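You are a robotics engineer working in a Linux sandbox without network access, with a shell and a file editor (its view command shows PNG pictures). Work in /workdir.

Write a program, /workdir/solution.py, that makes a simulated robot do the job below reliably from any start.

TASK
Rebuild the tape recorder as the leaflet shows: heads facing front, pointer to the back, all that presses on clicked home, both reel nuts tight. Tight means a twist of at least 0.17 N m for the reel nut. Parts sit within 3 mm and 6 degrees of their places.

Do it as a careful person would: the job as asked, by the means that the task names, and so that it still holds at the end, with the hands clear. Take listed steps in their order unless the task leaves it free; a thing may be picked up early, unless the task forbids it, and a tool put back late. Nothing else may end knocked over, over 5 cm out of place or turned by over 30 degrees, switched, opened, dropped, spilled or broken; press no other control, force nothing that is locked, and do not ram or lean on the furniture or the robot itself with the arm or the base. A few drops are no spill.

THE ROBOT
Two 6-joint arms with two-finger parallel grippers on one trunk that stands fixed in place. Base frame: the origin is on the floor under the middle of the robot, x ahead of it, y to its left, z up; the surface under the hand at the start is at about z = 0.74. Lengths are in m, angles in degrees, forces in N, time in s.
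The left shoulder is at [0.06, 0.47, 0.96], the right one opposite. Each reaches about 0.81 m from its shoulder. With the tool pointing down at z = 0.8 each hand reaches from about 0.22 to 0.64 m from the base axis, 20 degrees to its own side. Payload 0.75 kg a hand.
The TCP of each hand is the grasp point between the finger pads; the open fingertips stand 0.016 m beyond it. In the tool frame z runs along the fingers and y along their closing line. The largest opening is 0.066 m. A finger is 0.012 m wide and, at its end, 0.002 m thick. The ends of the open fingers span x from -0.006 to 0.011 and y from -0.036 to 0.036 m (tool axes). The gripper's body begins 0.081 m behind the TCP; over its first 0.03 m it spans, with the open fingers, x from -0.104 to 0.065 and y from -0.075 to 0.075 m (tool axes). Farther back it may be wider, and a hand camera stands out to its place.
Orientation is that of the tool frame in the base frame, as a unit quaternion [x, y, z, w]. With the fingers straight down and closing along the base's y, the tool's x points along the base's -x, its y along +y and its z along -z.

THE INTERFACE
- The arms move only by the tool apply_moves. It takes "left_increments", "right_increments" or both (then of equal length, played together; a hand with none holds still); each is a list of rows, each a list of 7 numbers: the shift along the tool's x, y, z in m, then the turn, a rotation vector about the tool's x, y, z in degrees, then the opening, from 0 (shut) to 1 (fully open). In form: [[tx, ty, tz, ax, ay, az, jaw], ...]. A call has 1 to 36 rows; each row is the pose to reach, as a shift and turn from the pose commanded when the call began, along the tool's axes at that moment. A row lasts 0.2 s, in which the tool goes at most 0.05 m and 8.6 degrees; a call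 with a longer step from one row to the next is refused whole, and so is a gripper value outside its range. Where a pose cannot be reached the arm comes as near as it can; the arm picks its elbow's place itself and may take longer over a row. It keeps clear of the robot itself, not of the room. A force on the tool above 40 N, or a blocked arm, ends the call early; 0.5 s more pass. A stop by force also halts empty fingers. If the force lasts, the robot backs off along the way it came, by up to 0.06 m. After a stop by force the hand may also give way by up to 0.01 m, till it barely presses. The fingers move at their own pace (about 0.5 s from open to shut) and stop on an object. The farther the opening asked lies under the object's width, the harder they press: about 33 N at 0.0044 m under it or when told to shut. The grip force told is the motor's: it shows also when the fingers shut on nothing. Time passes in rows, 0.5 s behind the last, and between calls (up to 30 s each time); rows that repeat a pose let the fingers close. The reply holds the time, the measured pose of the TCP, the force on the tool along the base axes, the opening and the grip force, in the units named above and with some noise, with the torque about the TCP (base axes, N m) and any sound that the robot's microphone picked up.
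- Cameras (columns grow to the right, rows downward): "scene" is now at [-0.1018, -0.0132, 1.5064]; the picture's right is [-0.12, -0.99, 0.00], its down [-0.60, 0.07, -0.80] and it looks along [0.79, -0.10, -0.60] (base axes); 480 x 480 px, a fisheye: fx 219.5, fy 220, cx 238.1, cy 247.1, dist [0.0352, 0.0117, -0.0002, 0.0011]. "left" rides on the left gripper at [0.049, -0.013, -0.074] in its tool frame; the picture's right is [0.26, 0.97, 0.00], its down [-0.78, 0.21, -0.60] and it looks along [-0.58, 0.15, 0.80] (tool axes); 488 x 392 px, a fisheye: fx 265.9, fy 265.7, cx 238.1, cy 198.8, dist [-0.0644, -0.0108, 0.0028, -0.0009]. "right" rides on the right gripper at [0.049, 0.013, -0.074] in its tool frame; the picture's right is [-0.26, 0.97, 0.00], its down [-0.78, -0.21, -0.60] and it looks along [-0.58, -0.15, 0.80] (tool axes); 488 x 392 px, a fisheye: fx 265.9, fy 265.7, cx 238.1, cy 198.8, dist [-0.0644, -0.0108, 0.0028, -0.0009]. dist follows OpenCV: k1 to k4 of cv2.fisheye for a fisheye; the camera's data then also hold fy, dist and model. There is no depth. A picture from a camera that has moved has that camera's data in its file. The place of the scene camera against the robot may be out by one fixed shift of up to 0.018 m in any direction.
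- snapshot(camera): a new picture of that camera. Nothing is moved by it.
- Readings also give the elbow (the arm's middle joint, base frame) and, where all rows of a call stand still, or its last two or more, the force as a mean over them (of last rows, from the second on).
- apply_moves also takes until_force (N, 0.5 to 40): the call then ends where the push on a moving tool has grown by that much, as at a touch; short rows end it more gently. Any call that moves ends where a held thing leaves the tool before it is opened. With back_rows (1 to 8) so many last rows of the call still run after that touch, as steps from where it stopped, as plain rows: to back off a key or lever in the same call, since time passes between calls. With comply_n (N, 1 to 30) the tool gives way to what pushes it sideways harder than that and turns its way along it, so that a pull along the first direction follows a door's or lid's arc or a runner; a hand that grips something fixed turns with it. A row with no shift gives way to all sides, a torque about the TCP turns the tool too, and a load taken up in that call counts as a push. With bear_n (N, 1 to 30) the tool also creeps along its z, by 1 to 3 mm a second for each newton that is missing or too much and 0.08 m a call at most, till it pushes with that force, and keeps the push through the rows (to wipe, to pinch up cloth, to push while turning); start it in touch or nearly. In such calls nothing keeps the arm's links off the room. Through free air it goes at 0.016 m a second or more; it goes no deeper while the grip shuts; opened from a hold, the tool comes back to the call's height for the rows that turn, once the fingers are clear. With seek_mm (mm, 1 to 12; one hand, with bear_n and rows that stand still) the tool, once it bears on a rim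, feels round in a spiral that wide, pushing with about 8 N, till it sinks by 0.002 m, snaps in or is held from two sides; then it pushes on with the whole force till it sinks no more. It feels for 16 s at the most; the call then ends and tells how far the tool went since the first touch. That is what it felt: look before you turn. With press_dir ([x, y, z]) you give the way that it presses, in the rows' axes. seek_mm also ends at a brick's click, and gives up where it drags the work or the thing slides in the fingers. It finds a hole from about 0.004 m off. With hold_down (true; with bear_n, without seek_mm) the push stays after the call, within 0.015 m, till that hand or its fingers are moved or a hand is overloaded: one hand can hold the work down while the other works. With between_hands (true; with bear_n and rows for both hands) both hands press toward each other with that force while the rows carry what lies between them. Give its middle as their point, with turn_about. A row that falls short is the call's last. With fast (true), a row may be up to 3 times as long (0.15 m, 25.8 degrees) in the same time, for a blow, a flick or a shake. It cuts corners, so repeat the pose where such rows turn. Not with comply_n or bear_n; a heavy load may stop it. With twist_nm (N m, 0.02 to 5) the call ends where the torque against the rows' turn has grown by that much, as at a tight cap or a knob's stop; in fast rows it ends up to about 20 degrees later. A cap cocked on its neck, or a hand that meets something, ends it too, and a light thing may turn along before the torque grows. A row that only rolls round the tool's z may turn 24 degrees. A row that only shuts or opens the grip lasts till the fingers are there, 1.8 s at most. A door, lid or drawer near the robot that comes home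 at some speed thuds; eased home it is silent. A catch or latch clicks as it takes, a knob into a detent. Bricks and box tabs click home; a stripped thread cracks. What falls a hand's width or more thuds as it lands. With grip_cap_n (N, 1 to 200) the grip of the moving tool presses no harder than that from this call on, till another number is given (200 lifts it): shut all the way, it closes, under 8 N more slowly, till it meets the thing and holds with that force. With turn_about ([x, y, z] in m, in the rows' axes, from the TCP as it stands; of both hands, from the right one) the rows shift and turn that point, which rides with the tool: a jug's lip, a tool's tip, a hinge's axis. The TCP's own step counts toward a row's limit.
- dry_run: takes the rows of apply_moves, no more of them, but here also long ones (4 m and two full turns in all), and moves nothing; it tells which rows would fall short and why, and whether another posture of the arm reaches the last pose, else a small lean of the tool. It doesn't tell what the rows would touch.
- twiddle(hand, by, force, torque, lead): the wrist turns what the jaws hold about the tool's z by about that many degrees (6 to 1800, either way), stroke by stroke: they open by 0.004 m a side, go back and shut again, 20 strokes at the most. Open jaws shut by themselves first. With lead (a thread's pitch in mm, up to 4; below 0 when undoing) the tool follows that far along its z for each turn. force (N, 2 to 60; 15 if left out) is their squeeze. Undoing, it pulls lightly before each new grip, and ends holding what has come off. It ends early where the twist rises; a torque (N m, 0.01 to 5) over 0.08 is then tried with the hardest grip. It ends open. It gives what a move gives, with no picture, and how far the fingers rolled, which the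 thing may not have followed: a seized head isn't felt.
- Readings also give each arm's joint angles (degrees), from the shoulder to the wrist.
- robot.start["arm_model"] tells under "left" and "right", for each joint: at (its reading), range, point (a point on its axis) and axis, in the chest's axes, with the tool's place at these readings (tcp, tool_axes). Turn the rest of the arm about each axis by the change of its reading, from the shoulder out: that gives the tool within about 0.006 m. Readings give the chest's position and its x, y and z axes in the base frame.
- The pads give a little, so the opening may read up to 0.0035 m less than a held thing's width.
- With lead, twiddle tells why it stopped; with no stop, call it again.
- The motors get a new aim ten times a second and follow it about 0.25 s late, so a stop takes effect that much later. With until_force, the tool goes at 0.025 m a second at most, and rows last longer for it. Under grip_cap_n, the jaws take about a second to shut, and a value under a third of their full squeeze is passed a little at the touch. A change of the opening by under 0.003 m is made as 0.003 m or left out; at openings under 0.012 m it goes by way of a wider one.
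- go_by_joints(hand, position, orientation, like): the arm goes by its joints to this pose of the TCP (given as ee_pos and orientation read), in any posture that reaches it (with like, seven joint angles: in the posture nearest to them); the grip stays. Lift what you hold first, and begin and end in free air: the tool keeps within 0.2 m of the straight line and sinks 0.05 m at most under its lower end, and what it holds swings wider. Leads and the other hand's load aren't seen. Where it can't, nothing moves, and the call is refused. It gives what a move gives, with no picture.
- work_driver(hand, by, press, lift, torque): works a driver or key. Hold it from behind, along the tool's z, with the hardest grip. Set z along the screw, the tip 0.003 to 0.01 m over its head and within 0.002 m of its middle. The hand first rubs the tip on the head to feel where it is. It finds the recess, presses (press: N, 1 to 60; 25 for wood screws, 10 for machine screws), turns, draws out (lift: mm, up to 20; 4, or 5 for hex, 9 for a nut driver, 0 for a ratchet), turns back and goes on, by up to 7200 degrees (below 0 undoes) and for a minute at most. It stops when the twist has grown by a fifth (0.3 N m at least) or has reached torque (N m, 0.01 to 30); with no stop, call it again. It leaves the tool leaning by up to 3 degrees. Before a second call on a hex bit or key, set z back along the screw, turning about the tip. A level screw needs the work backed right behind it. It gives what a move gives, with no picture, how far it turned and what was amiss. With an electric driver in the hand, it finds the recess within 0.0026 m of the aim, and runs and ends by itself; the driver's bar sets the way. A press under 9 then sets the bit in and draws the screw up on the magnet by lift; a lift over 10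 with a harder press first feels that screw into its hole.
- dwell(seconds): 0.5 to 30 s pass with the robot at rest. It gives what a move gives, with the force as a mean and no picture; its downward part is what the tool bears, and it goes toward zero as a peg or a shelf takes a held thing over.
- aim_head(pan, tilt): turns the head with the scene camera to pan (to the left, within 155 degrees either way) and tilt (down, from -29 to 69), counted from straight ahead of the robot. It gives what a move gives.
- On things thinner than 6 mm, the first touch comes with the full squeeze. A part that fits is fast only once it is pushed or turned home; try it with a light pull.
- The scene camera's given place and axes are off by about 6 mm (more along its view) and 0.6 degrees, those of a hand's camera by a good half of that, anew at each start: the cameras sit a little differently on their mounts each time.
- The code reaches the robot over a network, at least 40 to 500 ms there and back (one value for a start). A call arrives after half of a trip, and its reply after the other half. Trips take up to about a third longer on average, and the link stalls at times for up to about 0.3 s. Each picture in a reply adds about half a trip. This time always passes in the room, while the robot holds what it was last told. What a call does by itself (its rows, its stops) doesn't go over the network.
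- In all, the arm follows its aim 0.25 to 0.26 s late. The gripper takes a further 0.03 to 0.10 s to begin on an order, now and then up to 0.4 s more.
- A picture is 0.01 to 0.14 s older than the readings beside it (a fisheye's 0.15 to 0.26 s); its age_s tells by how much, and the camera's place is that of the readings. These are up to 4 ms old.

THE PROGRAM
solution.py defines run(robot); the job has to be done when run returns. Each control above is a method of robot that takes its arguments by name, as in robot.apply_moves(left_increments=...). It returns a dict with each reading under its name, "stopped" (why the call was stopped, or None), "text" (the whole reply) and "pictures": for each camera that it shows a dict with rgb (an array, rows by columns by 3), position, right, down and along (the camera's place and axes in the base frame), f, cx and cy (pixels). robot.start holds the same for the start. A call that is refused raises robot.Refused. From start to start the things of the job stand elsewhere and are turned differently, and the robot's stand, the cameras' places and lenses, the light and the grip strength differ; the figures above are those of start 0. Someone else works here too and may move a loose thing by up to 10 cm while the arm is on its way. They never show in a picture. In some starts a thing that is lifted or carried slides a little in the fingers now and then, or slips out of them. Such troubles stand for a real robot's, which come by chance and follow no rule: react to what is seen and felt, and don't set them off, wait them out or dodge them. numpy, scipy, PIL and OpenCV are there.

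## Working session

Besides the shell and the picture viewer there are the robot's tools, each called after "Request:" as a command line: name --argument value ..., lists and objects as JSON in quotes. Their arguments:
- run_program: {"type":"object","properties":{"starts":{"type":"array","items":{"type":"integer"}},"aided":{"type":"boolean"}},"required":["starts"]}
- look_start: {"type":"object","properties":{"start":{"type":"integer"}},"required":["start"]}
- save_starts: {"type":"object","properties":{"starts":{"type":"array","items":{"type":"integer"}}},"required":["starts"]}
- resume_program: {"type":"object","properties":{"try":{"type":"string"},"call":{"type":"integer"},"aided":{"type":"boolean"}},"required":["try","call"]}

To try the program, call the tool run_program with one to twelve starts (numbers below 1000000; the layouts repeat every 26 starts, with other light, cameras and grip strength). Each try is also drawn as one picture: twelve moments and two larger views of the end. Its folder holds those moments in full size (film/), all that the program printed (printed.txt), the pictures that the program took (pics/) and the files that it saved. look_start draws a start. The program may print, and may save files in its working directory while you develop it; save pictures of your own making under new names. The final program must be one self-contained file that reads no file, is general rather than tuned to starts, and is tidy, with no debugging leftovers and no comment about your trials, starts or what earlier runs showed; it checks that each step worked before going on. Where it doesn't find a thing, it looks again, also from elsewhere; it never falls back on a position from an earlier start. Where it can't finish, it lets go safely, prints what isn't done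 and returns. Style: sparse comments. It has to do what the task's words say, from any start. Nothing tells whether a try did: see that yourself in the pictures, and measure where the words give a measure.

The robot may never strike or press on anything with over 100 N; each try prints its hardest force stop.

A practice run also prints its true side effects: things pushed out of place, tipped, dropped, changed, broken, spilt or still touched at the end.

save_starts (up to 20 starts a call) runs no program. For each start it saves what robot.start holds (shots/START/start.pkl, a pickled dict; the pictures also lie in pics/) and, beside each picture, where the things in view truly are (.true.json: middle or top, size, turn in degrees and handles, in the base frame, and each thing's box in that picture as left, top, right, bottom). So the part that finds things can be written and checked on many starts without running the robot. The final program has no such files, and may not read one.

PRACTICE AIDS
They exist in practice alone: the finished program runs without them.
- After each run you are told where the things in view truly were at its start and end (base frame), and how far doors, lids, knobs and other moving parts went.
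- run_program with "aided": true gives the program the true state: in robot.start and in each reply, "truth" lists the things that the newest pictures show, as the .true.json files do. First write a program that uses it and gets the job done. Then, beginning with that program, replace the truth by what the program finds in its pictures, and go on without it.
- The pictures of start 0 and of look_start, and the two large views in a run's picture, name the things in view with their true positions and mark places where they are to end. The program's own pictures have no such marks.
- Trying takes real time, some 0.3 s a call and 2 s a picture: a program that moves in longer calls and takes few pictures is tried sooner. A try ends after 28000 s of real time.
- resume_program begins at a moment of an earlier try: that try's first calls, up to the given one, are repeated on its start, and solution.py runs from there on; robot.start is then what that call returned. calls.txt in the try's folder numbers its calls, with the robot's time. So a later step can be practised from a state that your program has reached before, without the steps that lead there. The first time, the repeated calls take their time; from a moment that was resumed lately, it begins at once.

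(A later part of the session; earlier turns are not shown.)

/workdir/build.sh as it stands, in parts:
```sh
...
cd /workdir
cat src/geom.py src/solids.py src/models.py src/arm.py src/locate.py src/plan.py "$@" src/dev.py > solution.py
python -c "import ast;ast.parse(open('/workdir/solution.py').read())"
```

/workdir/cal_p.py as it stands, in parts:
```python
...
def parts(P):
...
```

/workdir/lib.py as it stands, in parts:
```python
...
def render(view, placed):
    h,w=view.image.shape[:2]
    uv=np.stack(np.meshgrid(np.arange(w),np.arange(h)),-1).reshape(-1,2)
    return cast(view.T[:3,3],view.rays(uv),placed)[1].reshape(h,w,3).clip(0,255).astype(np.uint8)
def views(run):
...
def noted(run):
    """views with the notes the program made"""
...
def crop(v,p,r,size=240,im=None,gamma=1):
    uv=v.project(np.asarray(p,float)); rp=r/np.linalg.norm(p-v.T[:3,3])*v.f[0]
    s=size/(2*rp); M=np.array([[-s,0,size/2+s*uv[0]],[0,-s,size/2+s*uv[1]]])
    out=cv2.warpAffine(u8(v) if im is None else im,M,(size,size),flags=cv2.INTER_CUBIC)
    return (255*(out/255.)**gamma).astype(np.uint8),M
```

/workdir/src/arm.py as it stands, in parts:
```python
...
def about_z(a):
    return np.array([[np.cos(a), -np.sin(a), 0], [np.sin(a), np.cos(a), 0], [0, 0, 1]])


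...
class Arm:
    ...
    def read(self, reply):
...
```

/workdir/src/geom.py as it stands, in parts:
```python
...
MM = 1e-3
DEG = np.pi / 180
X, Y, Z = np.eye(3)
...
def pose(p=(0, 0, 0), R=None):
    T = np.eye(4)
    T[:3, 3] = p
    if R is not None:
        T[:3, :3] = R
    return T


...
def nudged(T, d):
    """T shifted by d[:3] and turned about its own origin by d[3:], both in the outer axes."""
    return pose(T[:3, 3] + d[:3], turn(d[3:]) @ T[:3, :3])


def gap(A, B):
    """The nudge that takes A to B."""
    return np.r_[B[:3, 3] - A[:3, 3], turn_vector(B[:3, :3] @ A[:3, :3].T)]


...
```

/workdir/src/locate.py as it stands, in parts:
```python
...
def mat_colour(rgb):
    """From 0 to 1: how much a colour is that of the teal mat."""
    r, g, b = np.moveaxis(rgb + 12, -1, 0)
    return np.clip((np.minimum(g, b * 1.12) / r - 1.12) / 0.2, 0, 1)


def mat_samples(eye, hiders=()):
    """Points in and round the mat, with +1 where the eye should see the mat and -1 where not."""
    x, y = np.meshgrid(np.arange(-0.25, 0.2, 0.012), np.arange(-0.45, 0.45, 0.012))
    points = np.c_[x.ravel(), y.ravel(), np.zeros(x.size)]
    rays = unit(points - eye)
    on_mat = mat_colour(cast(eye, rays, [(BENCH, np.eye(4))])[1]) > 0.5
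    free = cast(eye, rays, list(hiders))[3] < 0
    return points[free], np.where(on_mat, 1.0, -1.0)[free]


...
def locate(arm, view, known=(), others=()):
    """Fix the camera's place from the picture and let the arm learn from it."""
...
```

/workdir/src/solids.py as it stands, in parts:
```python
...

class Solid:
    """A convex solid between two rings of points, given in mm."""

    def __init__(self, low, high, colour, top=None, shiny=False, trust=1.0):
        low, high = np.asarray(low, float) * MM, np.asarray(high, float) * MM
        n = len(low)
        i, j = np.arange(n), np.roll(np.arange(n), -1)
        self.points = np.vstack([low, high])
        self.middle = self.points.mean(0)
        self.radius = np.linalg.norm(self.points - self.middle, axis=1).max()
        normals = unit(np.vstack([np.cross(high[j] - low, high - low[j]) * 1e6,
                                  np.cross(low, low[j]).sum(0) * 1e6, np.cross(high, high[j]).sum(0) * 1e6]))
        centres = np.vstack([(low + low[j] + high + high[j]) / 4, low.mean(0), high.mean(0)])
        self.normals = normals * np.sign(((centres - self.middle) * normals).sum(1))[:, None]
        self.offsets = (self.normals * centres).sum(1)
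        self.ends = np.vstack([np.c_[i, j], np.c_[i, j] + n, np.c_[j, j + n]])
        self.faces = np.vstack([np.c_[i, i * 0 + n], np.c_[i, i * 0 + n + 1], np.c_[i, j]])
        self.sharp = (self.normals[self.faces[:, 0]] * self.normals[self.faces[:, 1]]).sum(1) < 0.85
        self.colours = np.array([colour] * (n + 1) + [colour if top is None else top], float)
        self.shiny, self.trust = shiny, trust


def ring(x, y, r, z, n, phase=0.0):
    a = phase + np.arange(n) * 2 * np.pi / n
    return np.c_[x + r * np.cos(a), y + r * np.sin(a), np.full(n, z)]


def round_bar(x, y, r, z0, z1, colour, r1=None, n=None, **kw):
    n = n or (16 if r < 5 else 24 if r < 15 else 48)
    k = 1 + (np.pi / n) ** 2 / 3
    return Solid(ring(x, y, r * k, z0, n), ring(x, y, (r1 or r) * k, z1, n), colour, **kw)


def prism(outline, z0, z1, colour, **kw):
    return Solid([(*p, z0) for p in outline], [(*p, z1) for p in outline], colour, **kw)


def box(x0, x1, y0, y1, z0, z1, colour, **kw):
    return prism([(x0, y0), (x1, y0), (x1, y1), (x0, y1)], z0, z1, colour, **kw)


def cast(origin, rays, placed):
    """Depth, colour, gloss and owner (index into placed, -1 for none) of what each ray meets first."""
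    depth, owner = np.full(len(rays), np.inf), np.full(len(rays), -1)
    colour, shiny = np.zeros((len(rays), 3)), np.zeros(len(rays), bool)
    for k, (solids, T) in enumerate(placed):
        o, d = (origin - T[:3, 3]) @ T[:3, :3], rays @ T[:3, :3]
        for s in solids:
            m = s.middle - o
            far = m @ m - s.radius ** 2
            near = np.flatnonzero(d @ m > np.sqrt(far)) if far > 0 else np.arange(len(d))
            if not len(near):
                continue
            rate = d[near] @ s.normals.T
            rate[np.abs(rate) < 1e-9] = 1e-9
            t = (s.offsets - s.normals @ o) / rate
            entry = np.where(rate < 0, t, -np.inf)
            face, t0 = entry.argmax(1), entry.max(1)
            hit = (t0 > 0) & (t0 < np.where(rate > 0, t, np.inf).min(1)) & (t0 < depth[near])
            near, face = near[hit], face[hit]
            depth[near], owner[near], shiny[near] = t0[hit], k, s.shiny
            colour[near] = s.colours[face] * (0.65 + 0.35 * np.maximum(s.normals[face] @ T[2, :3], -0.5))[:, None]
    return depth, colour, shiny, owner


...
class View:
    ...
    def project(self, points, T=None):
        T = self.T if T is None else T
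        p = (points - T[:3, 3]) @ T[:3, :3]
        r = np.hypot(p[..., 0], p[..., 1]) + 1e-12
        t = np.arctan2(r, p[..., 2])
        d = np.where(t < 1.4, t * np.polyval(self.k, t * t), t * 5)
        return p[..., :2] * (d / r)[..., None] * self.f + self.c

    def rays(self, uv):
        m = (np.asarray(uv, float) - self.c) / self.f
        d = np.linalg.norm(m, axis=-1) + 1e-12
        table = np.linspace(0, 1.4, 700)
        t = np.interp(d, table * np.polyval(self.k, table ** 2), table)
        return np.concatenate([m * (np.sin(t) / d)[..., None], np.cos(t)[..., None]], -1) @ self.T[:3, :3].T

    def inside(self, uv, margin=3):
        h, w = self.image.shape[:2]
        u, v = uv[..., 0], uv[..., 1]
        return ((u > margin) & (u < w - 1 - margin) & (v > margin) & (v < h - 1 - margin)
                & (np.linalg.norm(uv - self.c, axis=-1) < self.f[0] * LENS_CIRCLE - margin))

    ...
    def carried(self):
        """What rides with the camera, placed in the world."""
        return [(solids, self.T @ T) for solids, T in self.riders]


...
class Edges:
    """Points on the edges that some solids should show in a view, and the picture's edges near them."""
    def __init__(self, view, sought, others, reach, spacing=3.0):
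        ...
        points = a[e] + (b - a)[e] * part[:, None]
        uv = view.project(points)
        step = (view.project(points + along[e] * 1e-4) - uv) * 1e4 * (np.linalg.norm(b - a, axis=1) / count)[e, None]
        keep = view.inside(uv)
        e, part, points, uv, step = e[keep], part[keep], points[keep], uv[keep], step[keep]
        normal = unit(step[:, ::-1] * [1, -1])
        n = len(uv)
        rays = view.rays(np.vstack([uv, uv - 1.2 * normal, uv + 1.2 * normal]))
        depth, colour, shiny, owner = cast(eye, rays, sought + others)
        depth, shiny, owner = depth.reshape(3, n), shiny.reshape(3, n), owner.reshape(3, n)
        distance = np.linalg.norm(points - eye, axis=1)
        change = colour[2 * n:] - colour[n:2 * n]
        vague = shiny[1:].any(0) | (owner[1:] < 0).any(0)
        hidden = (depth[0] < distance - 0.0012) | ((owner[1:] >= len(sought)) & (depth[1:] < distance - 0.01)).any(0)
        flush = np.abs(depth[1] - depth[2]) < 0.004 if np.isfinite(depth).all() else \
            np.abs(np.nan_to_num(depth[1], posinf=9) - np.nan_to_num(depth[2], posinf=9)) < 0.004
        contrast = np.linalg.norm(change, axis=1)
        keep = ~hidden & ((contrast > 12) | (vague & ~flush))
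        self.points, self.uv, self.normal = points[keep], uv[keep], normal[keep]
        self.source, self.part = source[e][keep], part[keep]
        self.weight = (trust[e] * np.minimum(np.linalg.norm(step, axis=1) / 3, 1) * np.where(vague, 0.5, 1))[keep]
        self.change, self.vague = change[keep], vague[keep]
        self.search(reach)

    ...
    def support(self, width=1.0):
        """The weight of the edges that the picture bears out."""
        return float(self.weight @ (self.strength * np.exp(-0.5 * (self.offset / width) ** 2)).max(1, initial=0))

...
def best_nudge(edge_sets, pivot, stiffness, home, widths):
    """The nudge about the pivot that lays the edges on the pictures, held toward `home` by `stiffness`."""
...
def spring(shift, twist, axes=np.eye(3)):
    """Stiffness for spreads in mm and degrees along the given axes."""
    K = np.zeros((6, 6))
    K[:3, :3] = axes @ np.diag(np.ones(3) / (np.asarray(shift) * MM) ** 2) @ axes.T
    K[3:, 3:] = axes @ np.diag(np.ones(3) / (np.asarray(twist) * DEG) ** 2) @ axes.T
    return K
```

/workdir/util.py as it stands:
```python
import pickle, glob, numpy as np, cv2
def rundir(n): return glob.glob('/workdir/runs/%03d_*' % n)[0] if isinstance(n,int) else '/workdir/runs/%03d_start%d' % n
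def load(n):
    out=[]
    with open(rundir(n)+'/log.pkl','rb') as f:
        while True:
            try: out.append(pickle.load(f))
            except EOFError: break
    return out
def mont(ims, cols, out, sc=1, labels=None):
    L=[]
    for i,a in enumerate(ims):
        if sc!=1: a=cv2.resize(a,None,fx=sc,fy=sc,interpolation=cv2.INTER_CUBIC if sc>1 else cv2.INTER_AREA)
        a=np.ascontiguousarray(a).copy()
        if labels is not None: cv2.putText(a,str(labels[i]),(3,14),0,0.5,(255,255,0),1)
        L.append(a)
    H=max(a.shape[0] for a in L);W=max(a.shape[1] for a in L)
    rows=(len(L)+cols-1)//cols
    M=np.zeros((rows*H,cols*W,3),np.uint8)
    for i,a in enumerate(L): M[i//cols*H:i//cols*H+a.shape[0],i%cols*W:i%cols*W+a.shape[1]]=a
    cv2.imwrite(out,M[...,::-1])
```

View /workdir/v/a.png

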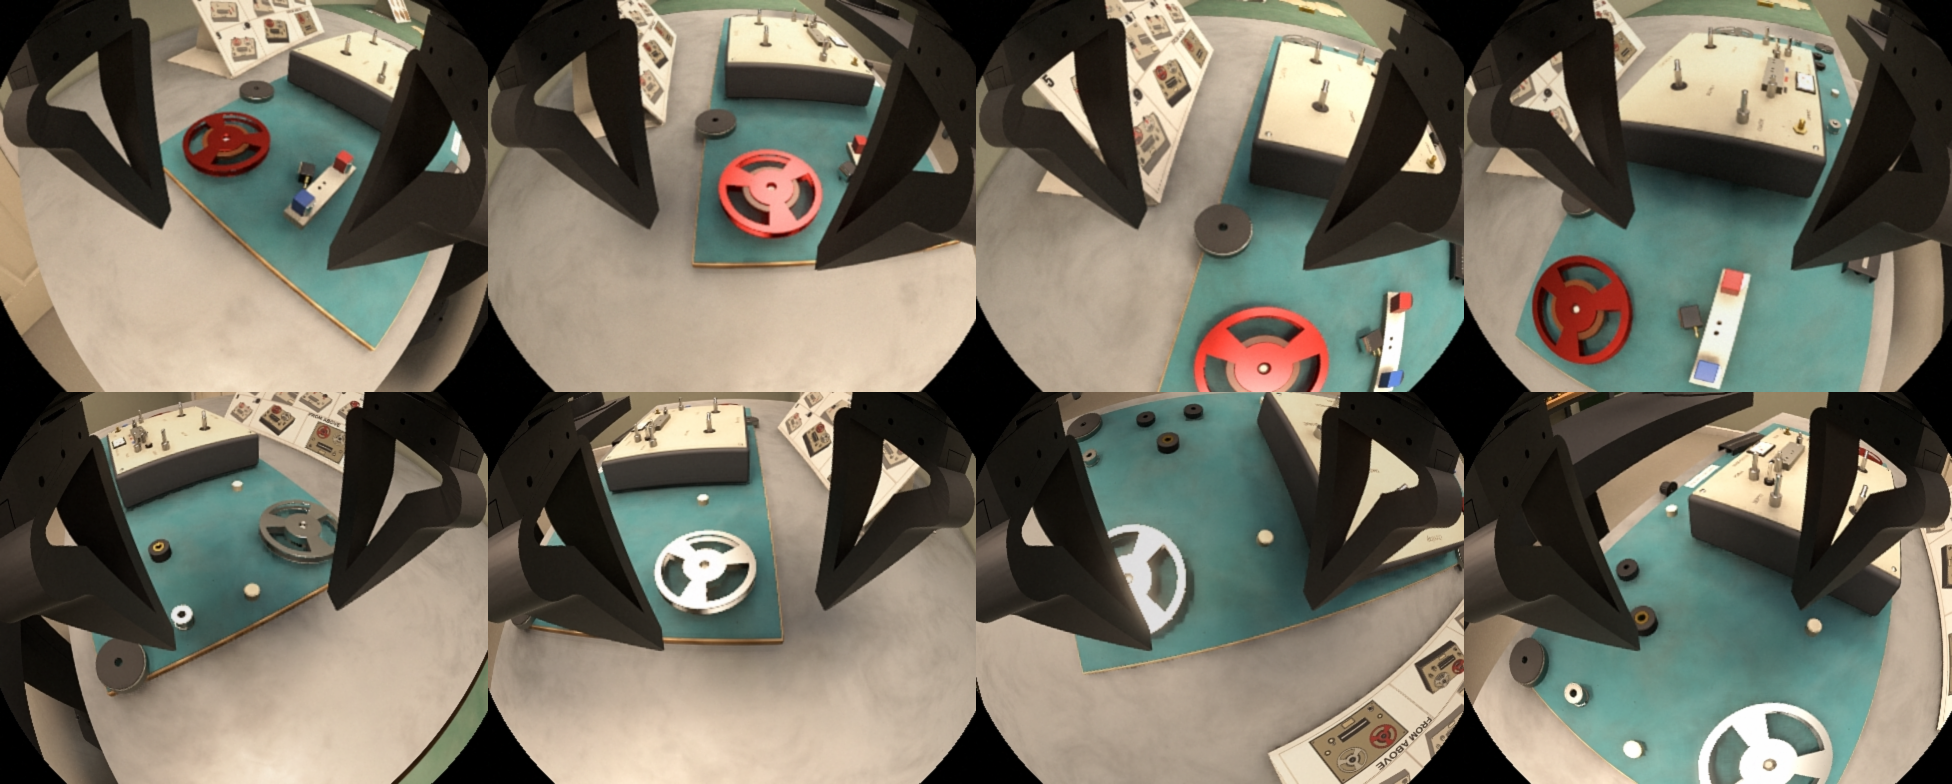

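```bash
cd /workdir && cat >> lib.py <<'E'
LAY=pickle.load(open('/workdir/layouts.pkl','rb'))
def origin(s):
    o=LAY[s%26][0]; return np.array([0.4765 if o[0] < .5 else 0.5265, round(o[1] / .025) * .025, 0.7513])
S9=[0,1,2,3,6,8,11,12,13,14,17,19]
E
cat > t1.py <<'E'
from lib import *
ims=[];lab=[]
for s in S9:
    for v in noted((9,s)):
        t=v.info.get('thing')
        if t and 'knob' in t['name']:
            ims.append(crop(v,np.array(t['centre'])-origin(s),.021,210,gamma=.7)[0]); lab.append('%d y%d t%d'%(s,t['yaw'],t['tilt']))
mont(ims,9,'v/a.png',1,lab)
ims=[];lab=[]
for s in S9:
    for v in noted((9,s)):
        t=v.info.get('thing')
        if t and (('cap' in t['name'] and t['centre'][2]<.75) or ('guide' in t['name'] and t['tilt']>5) or ('nut' in t['name'] and s<3) or ('pinch' in t['name'] and s in (1,6))):
            ims.append(crop(v,np.array(t['centre'])-origin(s),.019,190,gamma=.9)[0]); lab.append('%d %s t%d'%(s,t['name'][-6:],t['tilt']))
mont(ims,10,'v/b.png',1,lab)
E
python t1.py
```

```text
(no output)
```

View /workdir/v/a.png

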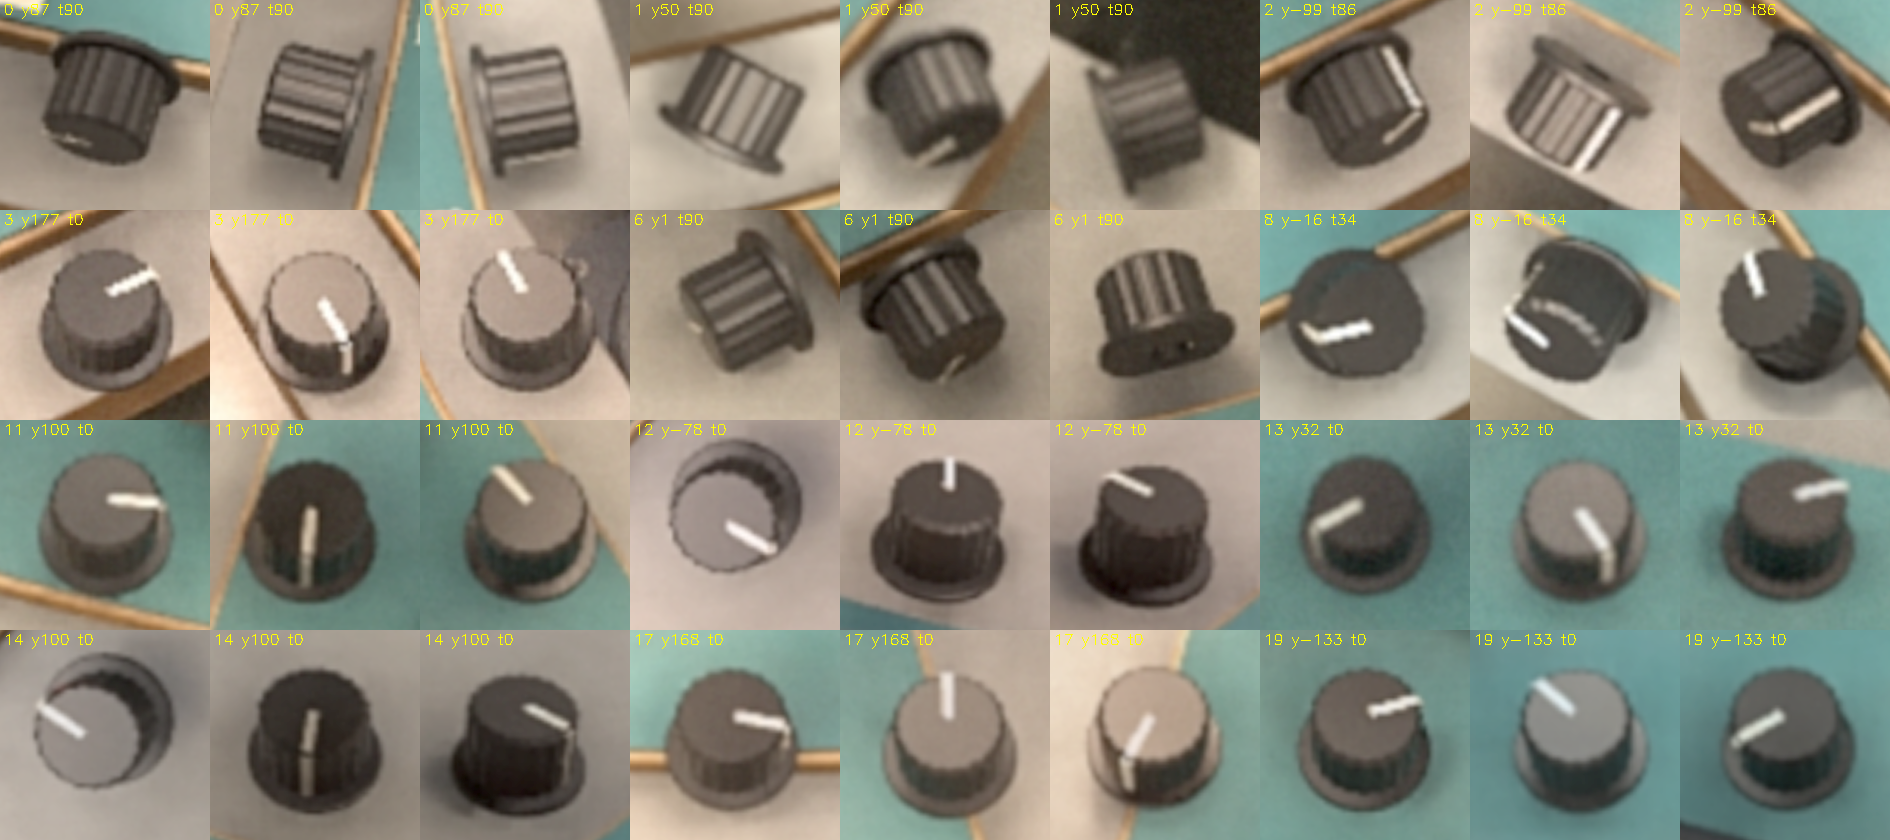

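View /workdir/v/b.png

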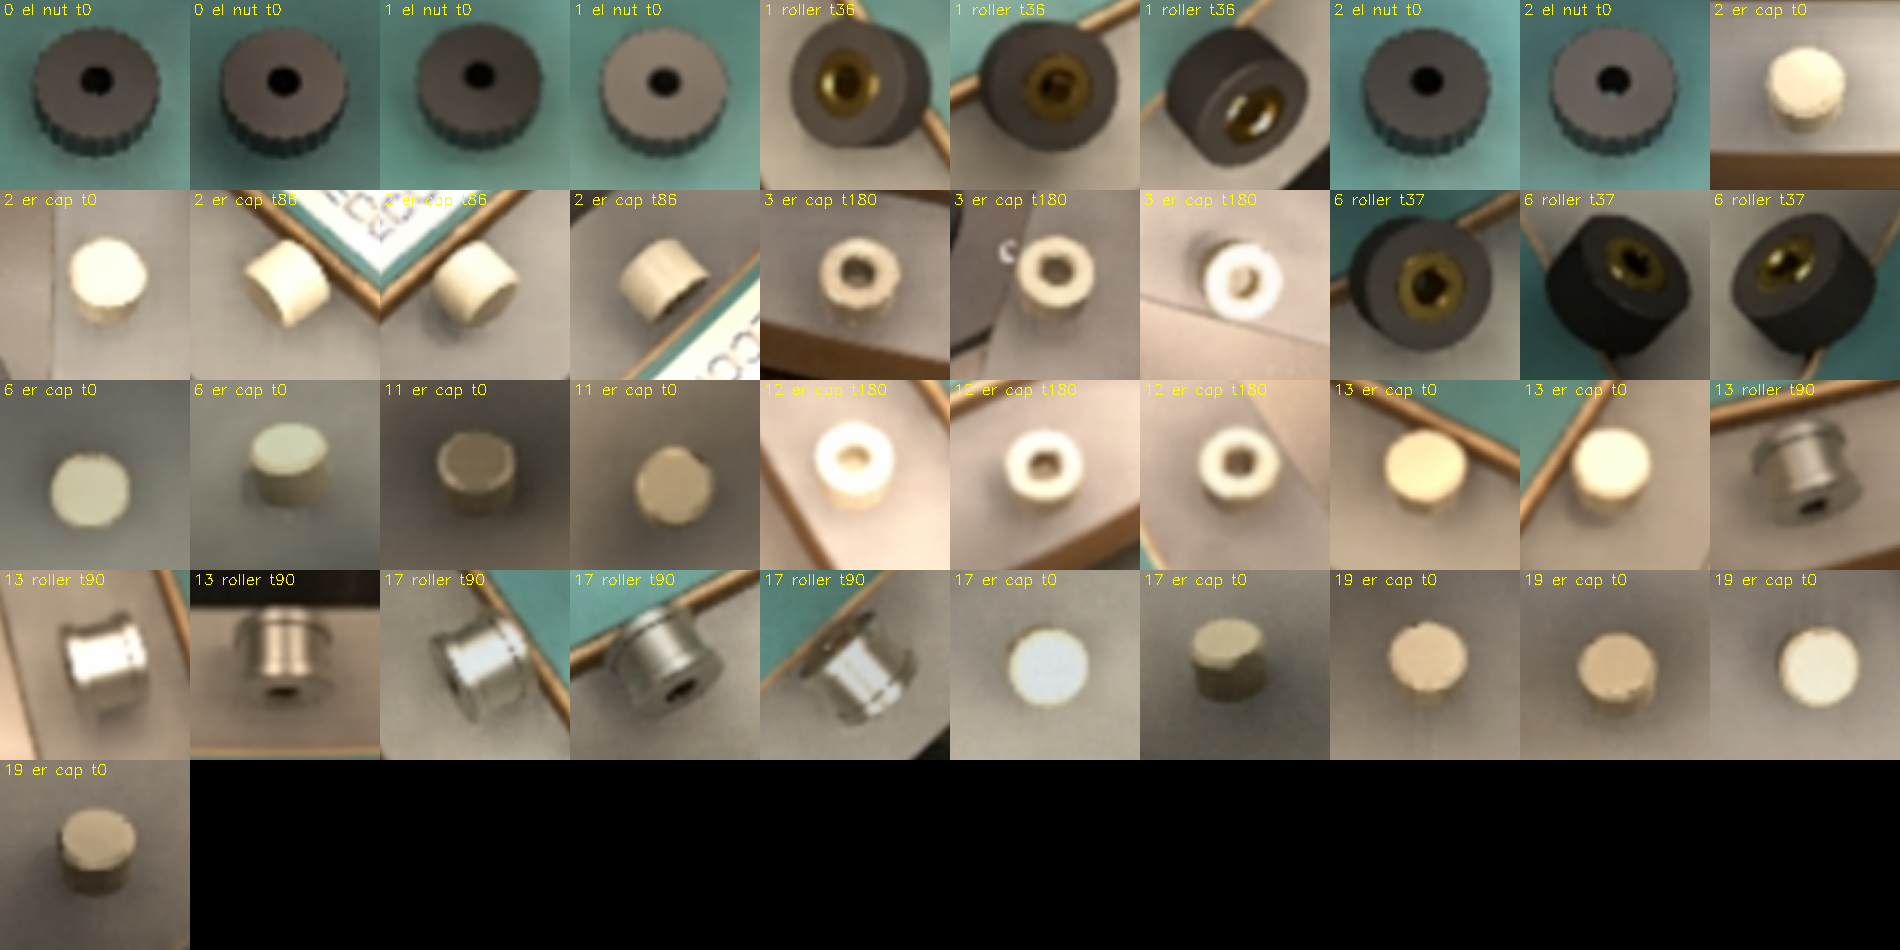

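```bash
cd /workdir && cp -r src src_v1 && python - <<'E'
s=open('src/solids.py').read()
s=s.replace('''class Solid:
    """A convex solid between two rings of points, given in mm."""

    def __init__(self, low, high, colour, top=None, shiny=False, trust=1.0):''','''# Colour, then how far its brightness and its tint vary with the light.
PAINTS = np.array([
    (28, 27, 25, 0.5, 0.1), (56, 52, 50, 0.45, 0.08), (90, 82, 78, 0.45, 0.07), (135, 128, 116, 0.3, 0.07),
    (238, 222, 182, 0.35, 0.07), (190, 170, 135, 0.4, 0.1), (242, 236, 222, 0.35, 0.08), (72, 140, 135, 0.3, 0.07),
    (178, 166, 156, 0.3, 0.05), (175, 130, 85, 0.4, 0.15), (210, 60, 50, 0.45, 0.3), (80, 110, 195, 0.45, 0.18),
    (150, 100, 60, 0.4, 0.2), (150, 142, 128, 0.8, 0.12), (150, 115, 45, 0.7, 0.25)])
BLACK, DARK, RUBBER, GREY, CREAM, IVORY, WHITE, TEAL, STONE, WOOD, RED, BLUE, TAPE, STEEL, BRASS = range(len(PAINTS))


class Solid:
    """A convex solid between two rings of points, given in mm."""

    def __init__(self, low, high, paint, top=None, trust=1.0):''')
s=s.replace('''        self.colours = np.array([colour] * (n + 1) + [colour if top is None else top], float)
        self.shiny, self.trust = shiny, trust''','''        self.paints, self.trust = np.array([paint] * (n + 1) + [paint if top is None else top]), trust''')
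s=s.replace('colour, r1=None','paint, r1=None').replace('n), colour, **kw)','n), paint, **kw)').replace('z1, colour, **kw)','z1, paint, **kw)').replace('outline], colour, **kw)','outline], paint, **kw)')
s=s.replace('''"""Depth, colour, gloss and owner (index into placed, -1 for none) of what each ray meets first."""''','''"""Depth, shade, paint and owner (index into placed, -1 for none) of what each ray meets first."""''')
s=s.replace("colour, shiny = np.zeros((len(rays), 3)), np.zeros(len(rays), bool)","shade, paint = np.zeros(len(rays)), np.full(len(rays), -1)")
s=s.replace('''            depth[near], owner[near], shiny[near] = t0[hit], k, s.shiny
            colour[near] = s.colours[face] * (0.65 + 0.35 * np.maximum(s.normals[face] @ T[2, :3], -0.5))[:, None]
    return depth, colour, shiny, owner''','''            depth[near], owner[near], paint[near] = t0[hit], k, s.paints[face]
            shade[near] = 0.65 + 0.35 * np.maximum(s.normals[face] @ T[2, :3], -0.5)
    return depth, shade, paint, owner''')
s=s.replace('''        depth, colour, shiny, owner = cast(eye, rays, sought + others)
        depth, shiny, owner = depth.reshape(3, n), shiny.reshape(3, n), owner.reshape(3, n)
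''','''        depth, shade, paint, owner = (a.reshape(3, n) for a in cast(eye, rays, sought + others))
        colour, depth = PAINTS[paint, :3] * shade[..., None], np.minimum(depth, 9)
''').replace("change = colour[2 * n:] - colour[n:2 * n]","change = colour[2] - colour[1]").replace("vague = shiny[1:].any(0) | (owner[1:] < 0).any(0)","vague = ((paint[1:] >= STEEL) | (owner[1:] < 0)).any(0)")
s=s.replace('''        flush = np.abs(depth[1] - depth[2]) < 0.004 if np.isfinite(depth).all() else \\
            np.abs(np.nan_to_num(depth[1], posinf=9) - np.nan_to_num(depth[2], posinf=9)) < 0.004
''','''        flush = np.abs(depth[1] - depth[2]) < 0.004
''')
open('src/solids.py','w').write(s)
s=open('src/locate.py').read()
s=s.replace("on_mat = mat_colour(cast(eye, rays, [(BENCH, np.eye(4))])[1]) > 0.5","on_mat = cast(eye, rays, [(BENCH, np.eye(4))])[2] == TEAL")
open('src/locate.py','w').write(s)
s=open('lib.py').read()
s=s.replace("    return cast(view.T[:3,3],view.rays(uv),placed)[1].reshape(h,w,3).clip(0,255).astype(np.uint8)","    _,sh,p,_=cast(view.T[:3,3],view.rays(uv),placed)\n    return (PAINTS[p,:3]*sh[:,None]).reshape(h,w,3).clip(0,255).astype(np.uint8)")
open('lib.py','w').write(s)
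E
cat > src/models.py <<'E'


# ---------------------------------------------------------------- the bench, in mm

# The bench frame has its origin on the mat under the middle of the deck, x away from the robot.
DECK = 68.0
TABLE = -11.6
MAT = (-197.7, 138.0, -388.5, 388.5)
BLOCK = 9.7
HEAD_X, HEAD_Y = -49.0, (38.0, 8.0, -22.0)
COVER_AT = (-52.0, 8.0)
POSTS = ((-30.0, 116.0), (-30.0, -116.0), (-68.0, -80.0))
SHAFT = (-86.1, 112.0)
SPINDLES = ((52.2, 68.0), (52.2, -68.0))


def recorder():
    d = DECK
    s = [box(-110, 110, -140, 140, d - 1, d, CREAM), box(-115, 115, -145, 145, 3, d - 1, DARK, trust=0),
         box(-63.9, -39.5, -35.2, 51.1, d, d + BLOCK, GREY),
         box(-106, -80.3, -16.5, 32.5, d, d + 4.5, DARK), box(-103.3, -83, -14.1, 30.1, d + 4.5, d + 4.8, WHITE),
         round_bar(-49.4, -80, 5.8, d, d + 5.8, DARK), round_bar(-49.4, -80, 2.6, d, d + 27.7, STEEL),
         Solid(ring(*SHAFT, 7.1, d, 6), ring(*SHAFT, 7.1, d + 2.9, 6), BRASS), round_bar(*SHAFT, 2.9, d, d + 12.6, BRASS)]
    for y, paint in zip(HEAD_Y, (RUBBER, RED, BLUE)):
        s += [round_bar(HEAD_X, y + k, 1.6, d + BLOCK, d + BLOCK + 0.03, BLACK) for k in (-4.5, 4.5)]
        s.append(box(-69.9, -66.1, y - 8, y + 8, d, d + 0.03, paint))
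    steps = [(p, 3.8, 23, 2.9, 35.2) for p in SPINDLES] + [(p, 5.8, 12.2, 2.9, 33.9) for p in POSTS]
    steps += [((COVER_AT[0], COVER_AT[1] + k), 4.7, 18.7, 2.4, 26.9) for k in (-52.1, 52.1)]
    for p, r0, z0, r1, z1 in steps:
        s += [round_bar(*p, r0, d, d + z0, STEEL), round_bar(*p, r1, d + z0, d + z1, STEEL)]
    return s + [round_bar(*p, 9.9, d, d + 0.8, DARK) for p in SPINDLES]


BENCH = recorder() + [
    box(*MAT, TABLE, 0, WOOD, top=TEAL), box(-233, 460, -598, 598, -40, TABLE, WOOD, top=STONE, trust=0),
    box(-195.2, -178.9, -42.3, 42.3, 0, 0.05, WHITE), box(-66.3, -42.1, 238.5, 343, 0, 9.6, WHITE, trust=0.3)]
BENCH += [round_bar(65.5, y, 15, 0, 9, WHITE, trust=0) for y in (318, -318)]

LEAFLET = [Solid([(0, y, 0) for y in (-208, 208)] + [(3, y, 0) for y in (208, -208)],
                 [(140, y, 272) for y in (-208, 208)] + [(143, y, 272) for y in (208, -208)], WHITE),
           box(3, 140, -208, 208, 0, 3, IVORY, trust=0)]


def finger(s):
    """The finger on the tool's side s, with the gripper shut."""
    def section(z, x0, x1, y0, y1):
        return [(x0, s * y0, z), (x1, s * y0, z), (x1, s * y1, z), (x0, s * y1, z)]
    tip, waist = section(16, -0.65, 9.24, -0.11, 1.67), section(-37.9, -20.31, 19.7, 5.4, 25.72)
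    lobe = [ring(17.96, -49.5, 9.88, s * y, 20)[:, [0, 2, 1]] for y in (7.3, 26.58)]
    return [Solid(tip, waist, BLACK), Solid(waist, section(-55.9, -26.88, 21, 7.24, 27.7), BLACK),
            Solid(*lobe, BLACK, trust=0.5),
            Solid(section(-55.9, -26, 25, 8, 27), section(-85, -26, 25, 9, 27), BLACK, trust=0)]


FINGERS = (finger(1), finger(-1))
JAW = 0.066


def fingers(opening):
    return [(FINGERS[0], pose([0, opening / 2, 0])), (FINGERS[1], pose([0, -opening / 2, 0]))]


# ---------------------------------------------------------------- the parts, in mm, standing as they do when fitted

def spot(r, z, paint):
    return round_bar(0, 0, r, z - 0.03, z + 0.03, paint)


def head(paint):
    bulge = prism([(-8.6 - 3.5 * (1 - t * t), 7.5 * t) for t in np.linspace(-1, 1, 7)], 0.7, 16.5, STEEL)
    pins = [round_bar(0, y, 1.2, -9, 0, BRASS, n=8, trust=0.5) for y in (-4.5, 4.5)]
    return [box(-8.6, 6.1, -7.7, 7.7, 0, 17.6, paint), bulge] + pins


def reel(paint):
    def sector(r0, r1, a0, a1, z):
        return prism([(r * np.cos(a), r * np.sin(a)) for r, a in ((r0, a0), (r1, a0), (r1, a1), (r0, a1))], z, z + 0.6, paint)
    s = [round_bar(0, 0, 21.9, 0, 10.5, paint, n=32), spot(5.3, 10.5, BLACK)]
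    for z in (0, 9.9):
        s += [sector(44.3, 51.1, a * DEG, (a + 12) * DEG, z) for a in range(0, 360, 12)]
        s += [sector(20, 47, (a - 17.6) * DEG, (a + 17.6) * DEG, z) for a in (0, 120, 240)]
    return s


SHAPES = {
    'black head': head(DARK), 'red head': head(RED), 'blue head': head(BLUE),
    'cover': [box(-18.7, 18.7, -62, 62, 13, 15, DARK, top=RUBBER), box(-18.7, -16.7, -62, 62, 0, 13, DARK),
              box(16.7, 18.7, -62, 62, 0, 13, DARK), box(-3.1, 3.1, -56, 56, 15, 15.3, WHITE)],
    'pinch roller': [round_bar(0, 0, 13, 0, 13.7, DARK, top=RUBBER), round_bar(0, 0, 6.5, -0.03, 13.73, BRASS),
                     round_bar(0, 0, 3.7, -0.06, 13.76, BLACK)],
    'guide roller': [round_bar(0, 0, 9.75, z, z + 1.6, STEEL) for z in (0, 12.2)]
    + [round_bar(0, 0, 7.8, 1.6, 12.2, STEEL), round_bar(0, 0, 3.6, -0.03, 13.83, DARK)],
    'cap': [round_bar(0, 0, 7.35, 0, 9.9, IVORY, top=CREAM), spot(3.2, 0, GREY)],
    'knob': [round_bar(0, 0, 13.4, 0, 1.8, DARK, top=RUBBER), round_bar(0, 0, 11, 1.8, 17.1, DARK, top=RUBBER),
             spot(3.3, 0, BLACK), box(0.5, 11.3, -0.9, 0.9, 2.5, 17.4, WHITE)],
    'platform': [round_bar(0, 0, 26.1, 0, 10, STEEL), round_bar(0, 0, 25.7, 10, 12.3, DARK, top=RUBBER),
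                 spot(4.25, 12.3, BLACK)],
    'red reel': reel(RED) + [round_bar(0, 0, 28, 0.6, 9.9, TAPE, n=32)], 'silver reel': reel(STEEL),
    'nut': [round_bar(0, 0, 12.2, 4.2, 13.9, DARK, top=RUBBER), round_bar(0, 0, 7.5, 0, 4.2, DARK, trust=0.3),
            spot(3.25, 13.9, BLACK)]}
E
cat > t_paint.py <<'E'
from lib import *
NAME={'guide roller':'guide roller','rubber pinch roller':'pinch roller','reel platform':'platform','red tape reel':'red reel','empty silver reel':'silver reel','black erase head':'black head','red record head':'red head','blue play head':'blue head','head cover':'cover','roller cap':'cap','speed knob':'knob','reel nut':'nut'}
I4=np.eye(4)
def tones(rgb):
    r,g,b=np.moveaxis(np.log(rgb+10),-1,0); return np.stack([(r+g+b)/3,r-g,b-(r+g)/2],-1)
def fit_part(view, solids, T, K, others, reach=10):
    home = T
    while True:
        e = Edges(view, [(solids, T)], others + view.carried(), reach, 2.0)
        d, H = best_nudge([e], T[:3, 3], K, gap(T, home), reach * np.array([0.5, 0.35, 0.25]))
        T = nudged(T, d)
        if reach <= 3: break
        reach = max(3, int(reach * 0.6))
    e = Edges(view, [(solids, T)], others + view.carried(), 3, 2.0)
    return T, e.support() / max(e.weight.sum(), 1), e
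def true_pose(t,O):
    k=NAME[t['name']]; p=np.array(t['centre'])-O; z=round((t['foot_top_z'][0]-O[2])/MM)
    yaw={'red reel':210,'silver reel':90}.get(k,90)+t['yaw']
    if k=='knob': yaw=t['yaw']+90
    P=pose([p[0],p[1],(TABLE if z<-6 else 9 if z>6 else 0)*MM],about_z(yaw*DEG))
    if 'head' in k: P[2,3]=.0096; P=P@pose([.0025,0,0])
    return k,P
if __name__=='__main__':
  from collections import defaultdict
  D=defaultdict(list); Y=defaultdict(list); ims=[]
  for s in S9:
    O=origin(s)
    for v in noted((9,s)):
        if v.info['support']<.5: continue
        h,w=v.image.shape[:2]; parts=[]
        for t in v.truth:
            if t['name'] in NAME and t['tilt']<2:
                k,P=true_pose(t,O)
                if v.inside(v.project(P[:3,3]),20) and np.linalg.norm(P[:3,3]-v.T[:3,3])<.28:
                    P1,sup,e=fit_part(v,SHAPES[k],P,spring((2,2,.1),(.1,.1,4)),[(BENCH,I4)],5)
                    if e.weight.sum()>8: parts.append((k,P1)); Y[k].append(np.r_[gap(P,P1)[[0,1,5]]/[MM,MM,DEG],sup])
        uv=np.stack(np.meshgrid(np.arange(w),np.arange(h)),-1)[::2,::2]
        _,sh,p,o=[a.reshape(uv.shape[:2]) for a in cast(v.T[:3,3],v.rays(uv.reshape(-1,2)),[(BENCH,I4)]+v.carried()+[(SHAPES[k],P) for k,P in parts])]
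        T=tones(v.image[::2,::2]); key=np.where(v.inside(uv,6),o*100+p,-1)
        core=(ndimage.minimum_filter(key,(2,2))==ndimage.maximum_filter(key,(3,3)))
        if (core&(key==TEAL)).sum()<500: continue
        ref=np.median(T[core&(key==TEAL)],0); D['mat abs'].append(ref[None])
        for kk in np.unique(key[core&(key>=0)]):
            if kk//100 in (1,2): continue
            x=T[core&(key==kk)]-ref
            D[('bench' if kk<100 else parts[kk//100-3][0],int(kk%100))].append(x[np.random.randint(len(x),size=min(len(x),60))])
  names='BLACK DARK RUBBER GREY CREAM IVORY WHITE TEAL STONE WOOD RED BLUE TAPE STEEL BRASS'.split()
  t0=tones(PAINTS[TEAL,:3])
  print('mat',np.median(np.vstack(D['mat abs']),0),np.vstack(D['mat abs']).std(0),t0); del D['mat abs']
  for k in sorted(D):
    x=np.vstack(D[k]); m=np.median(x,0); sd=(np.percentile(x,90,0)-np.percentile(x,10,0))/2.56; l,a,b=m+t0
    rg=l-b/3; rgb=np.exp([rg+a/2,rg-a/2,rg+b])-10
    print('%-13s %-7s n%5d'%(k[0],names[k[1]],len(x)),rgb.round(),sd)
  for k in Y: y=np.array(Y[k]); print(k,len(y),np.median(y,0),y.std(0))
E
time python t_paint.py
```

```text
mat [ 4.88 -0.32  0.09] [0.17 0.04 0.04] [ 4.8  -0.6   0.27]
bench         DARK    n21446 [31. 41. 38.] [0.29 0.05 0.04]
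bench         RUBBER  n   46 [ 85. 102.  97.] [0.05 0.01 0.01]
bench         GREY    n 8842 [ 95. 114.  95.] [0.26 0.03 0.07]
bench         CREAM   n19075 [174. 222. 190.] [0.13 0.06 0.09]
bench         WHITE   n16562 [158. 207. 193.] [0.4  0.06 0.1 ]
bench         TEAL    n23160 [ 72. 140. 135.] [0.2  0.05 0.03]
bench         STONE   n23160 [139. 171. 156.] [0.2  0.02 0.02]
bench         WOOD    n10875 [90. 90. 60.] [0.35 0.07 0.12]
bench         RED     n   80 [164. 118.  96.] [0.11 0.21 0.09]
bench         BLUE    n   61 [ 95. 142. 181.] [0.06 0.14 0.22]
bench         STEEL   n13703 [117. 140. 114.] [0.2  0.03 0.06]
bench         BRASS   n 2321 [ 97. 103.  55.] [0.3  0.07 0.27]
black head    DARK    n 1931 [65. 79. 73.] [0.37 0.03 0.06]
black head    STEEL   n  506 [ 93. 126. 120.] [0.35 0.16 0.1 ]
blue head     BLUE    n 1572 [ 82. 128. 183.] [0.42 0.13 0.15]
blue head     STEEL   n  360 [ 91. 137. 134.] [0.3  0.17 0.1 ]
cap           CREAM   n 7432 [170. 223. 202.] [0.16 0.06 0.12]
cap           IVORY   n 2490 [78. 96. 74.] [0.29 0.08 0.08]
cover         DARK    n 2308 [14. 28. 26.] [0.27 0.15 0.1 ]
cover         RUBBER  n 3837 [67. 82. 75.] [0.27 0.03 0.03]
cover         WHITE   n 3471 [138. 174. 161.] [0.34 0.05 0.09]
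guide roller  DARK    n  264 [22. 33. 27.] [0.54 0.15 0.14]
guide roller  STEEL   n 8125 [ 89. 120. 115.] [0.46 0.15 0.09]
knob          DARK    n 1041 [15. 25. 22.] [0.22 0.14 0.1 ]
knob          RUBBER  n 2744 [62. 77. 71.] [0.33 0.05 0.04]
knob          WHITE   n   60 [168. 218. 207.] [0.42 0.04 0.07]
nut           BLACK   n  333 [4. 7. 7.] [0.47 0.15 0.1 ]
nut           DARK    n 1984 [11. 26. 24.] [0.21 0.09 0.05]
nut           RUBBER  n 9058 [59. 73. 68.] [0.21 0.05 0.03]
pinch roller  BLACK   n   55 [22. 24.  8.] [0.6  0.16 0.34]
pinch roller  DARK    n  991 [12. 19. 16.] [0.24 0.14 0.09]
pinch roller  RUBBER  n 1362 [67. 80. 73.] [0.15 0.07 0.05]
pinch roller  BRASS   n  200 [132. 143.  75.] [0.46 0.11 0.32]
platform      BLACK   n  157 [14. 28. 24.] [0.34 0.12 0.11]
platform      RUBBER  n 4678 [68. 82. 73.] [0.13 0.02 0.02]
platform      STEEL   n 2777 [40. 66. 58.] [0.34 0.18 0.12]
red head      RED     n 2369 [131.  86.  74.] [0.44 0.27 0.16]
red head      STEEL   n  580 [ 82. 116. 111.] [0.35 0.22 0.13]
red reel      BLACK   n  492 [130. 129. 113.] [0.63 0.48 0.35]
red reel      RED     n 4440 [110.  37.  28.] [0.63 0.35 0.27]
red reel      TAPE    n 4053 [95. 76. 54.] [0.52 0.16 0.22]
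silver reel   BLACK   n  433 [151. 181. 156.] [0.32 0.04 0.08]
silver reel   STEEL   n 3420 [150. 195. 182.] [0.45 0.04 0.08]
guide roller 143 [-0.18 -0.07  0.01  0.69] [0.86 0.7  0.09 0.1 ]
cover 65 [ 0.03  0.37 -0.18  0.85] [0.91 0.84 0.4  0.08]
cap 195 [ 0.01 -0.09 -0.    0.76] [0.92 0.85 0.11 0.08]
blue head 27 [ 0.43  0.64 -0.25  0.83] [0.45 1.39 0.93 0.1 ]
red reel 74 [-0.39  0.59 -0.04  0.5 ] [0.71 0.99 0.41 0.13]
platform 80 [0.09 0.07 0.01 0.67] [0.93 1.32 0.36 0.1 ]
red head 42 [0.33 0.22 0.29 0.84] [0.4  0.38 0.84 0.07]
nut 164 [-0.06 -0.04  0.04  0.82] [1.02 0.68 0.39 0.12]
silver reel 57 [-0.98 -0.28 -0.02  0.75] [0.71 1.16 0.35 0.07]
pinch roller 32 [ 0.29 -0.48  0.    0.91] [0.96 0.73 0.25 0.06]
black head 34 [0.3  0.22 0.09 0.79] [0.3  0.6  1.05 0.08]
knob 51 [-0.08  0.4   0.07  0.64] [0.84 0.8  1.75 0.07]
real	0m34.575s
user	0m58.641s
sys	0m0.273s
```

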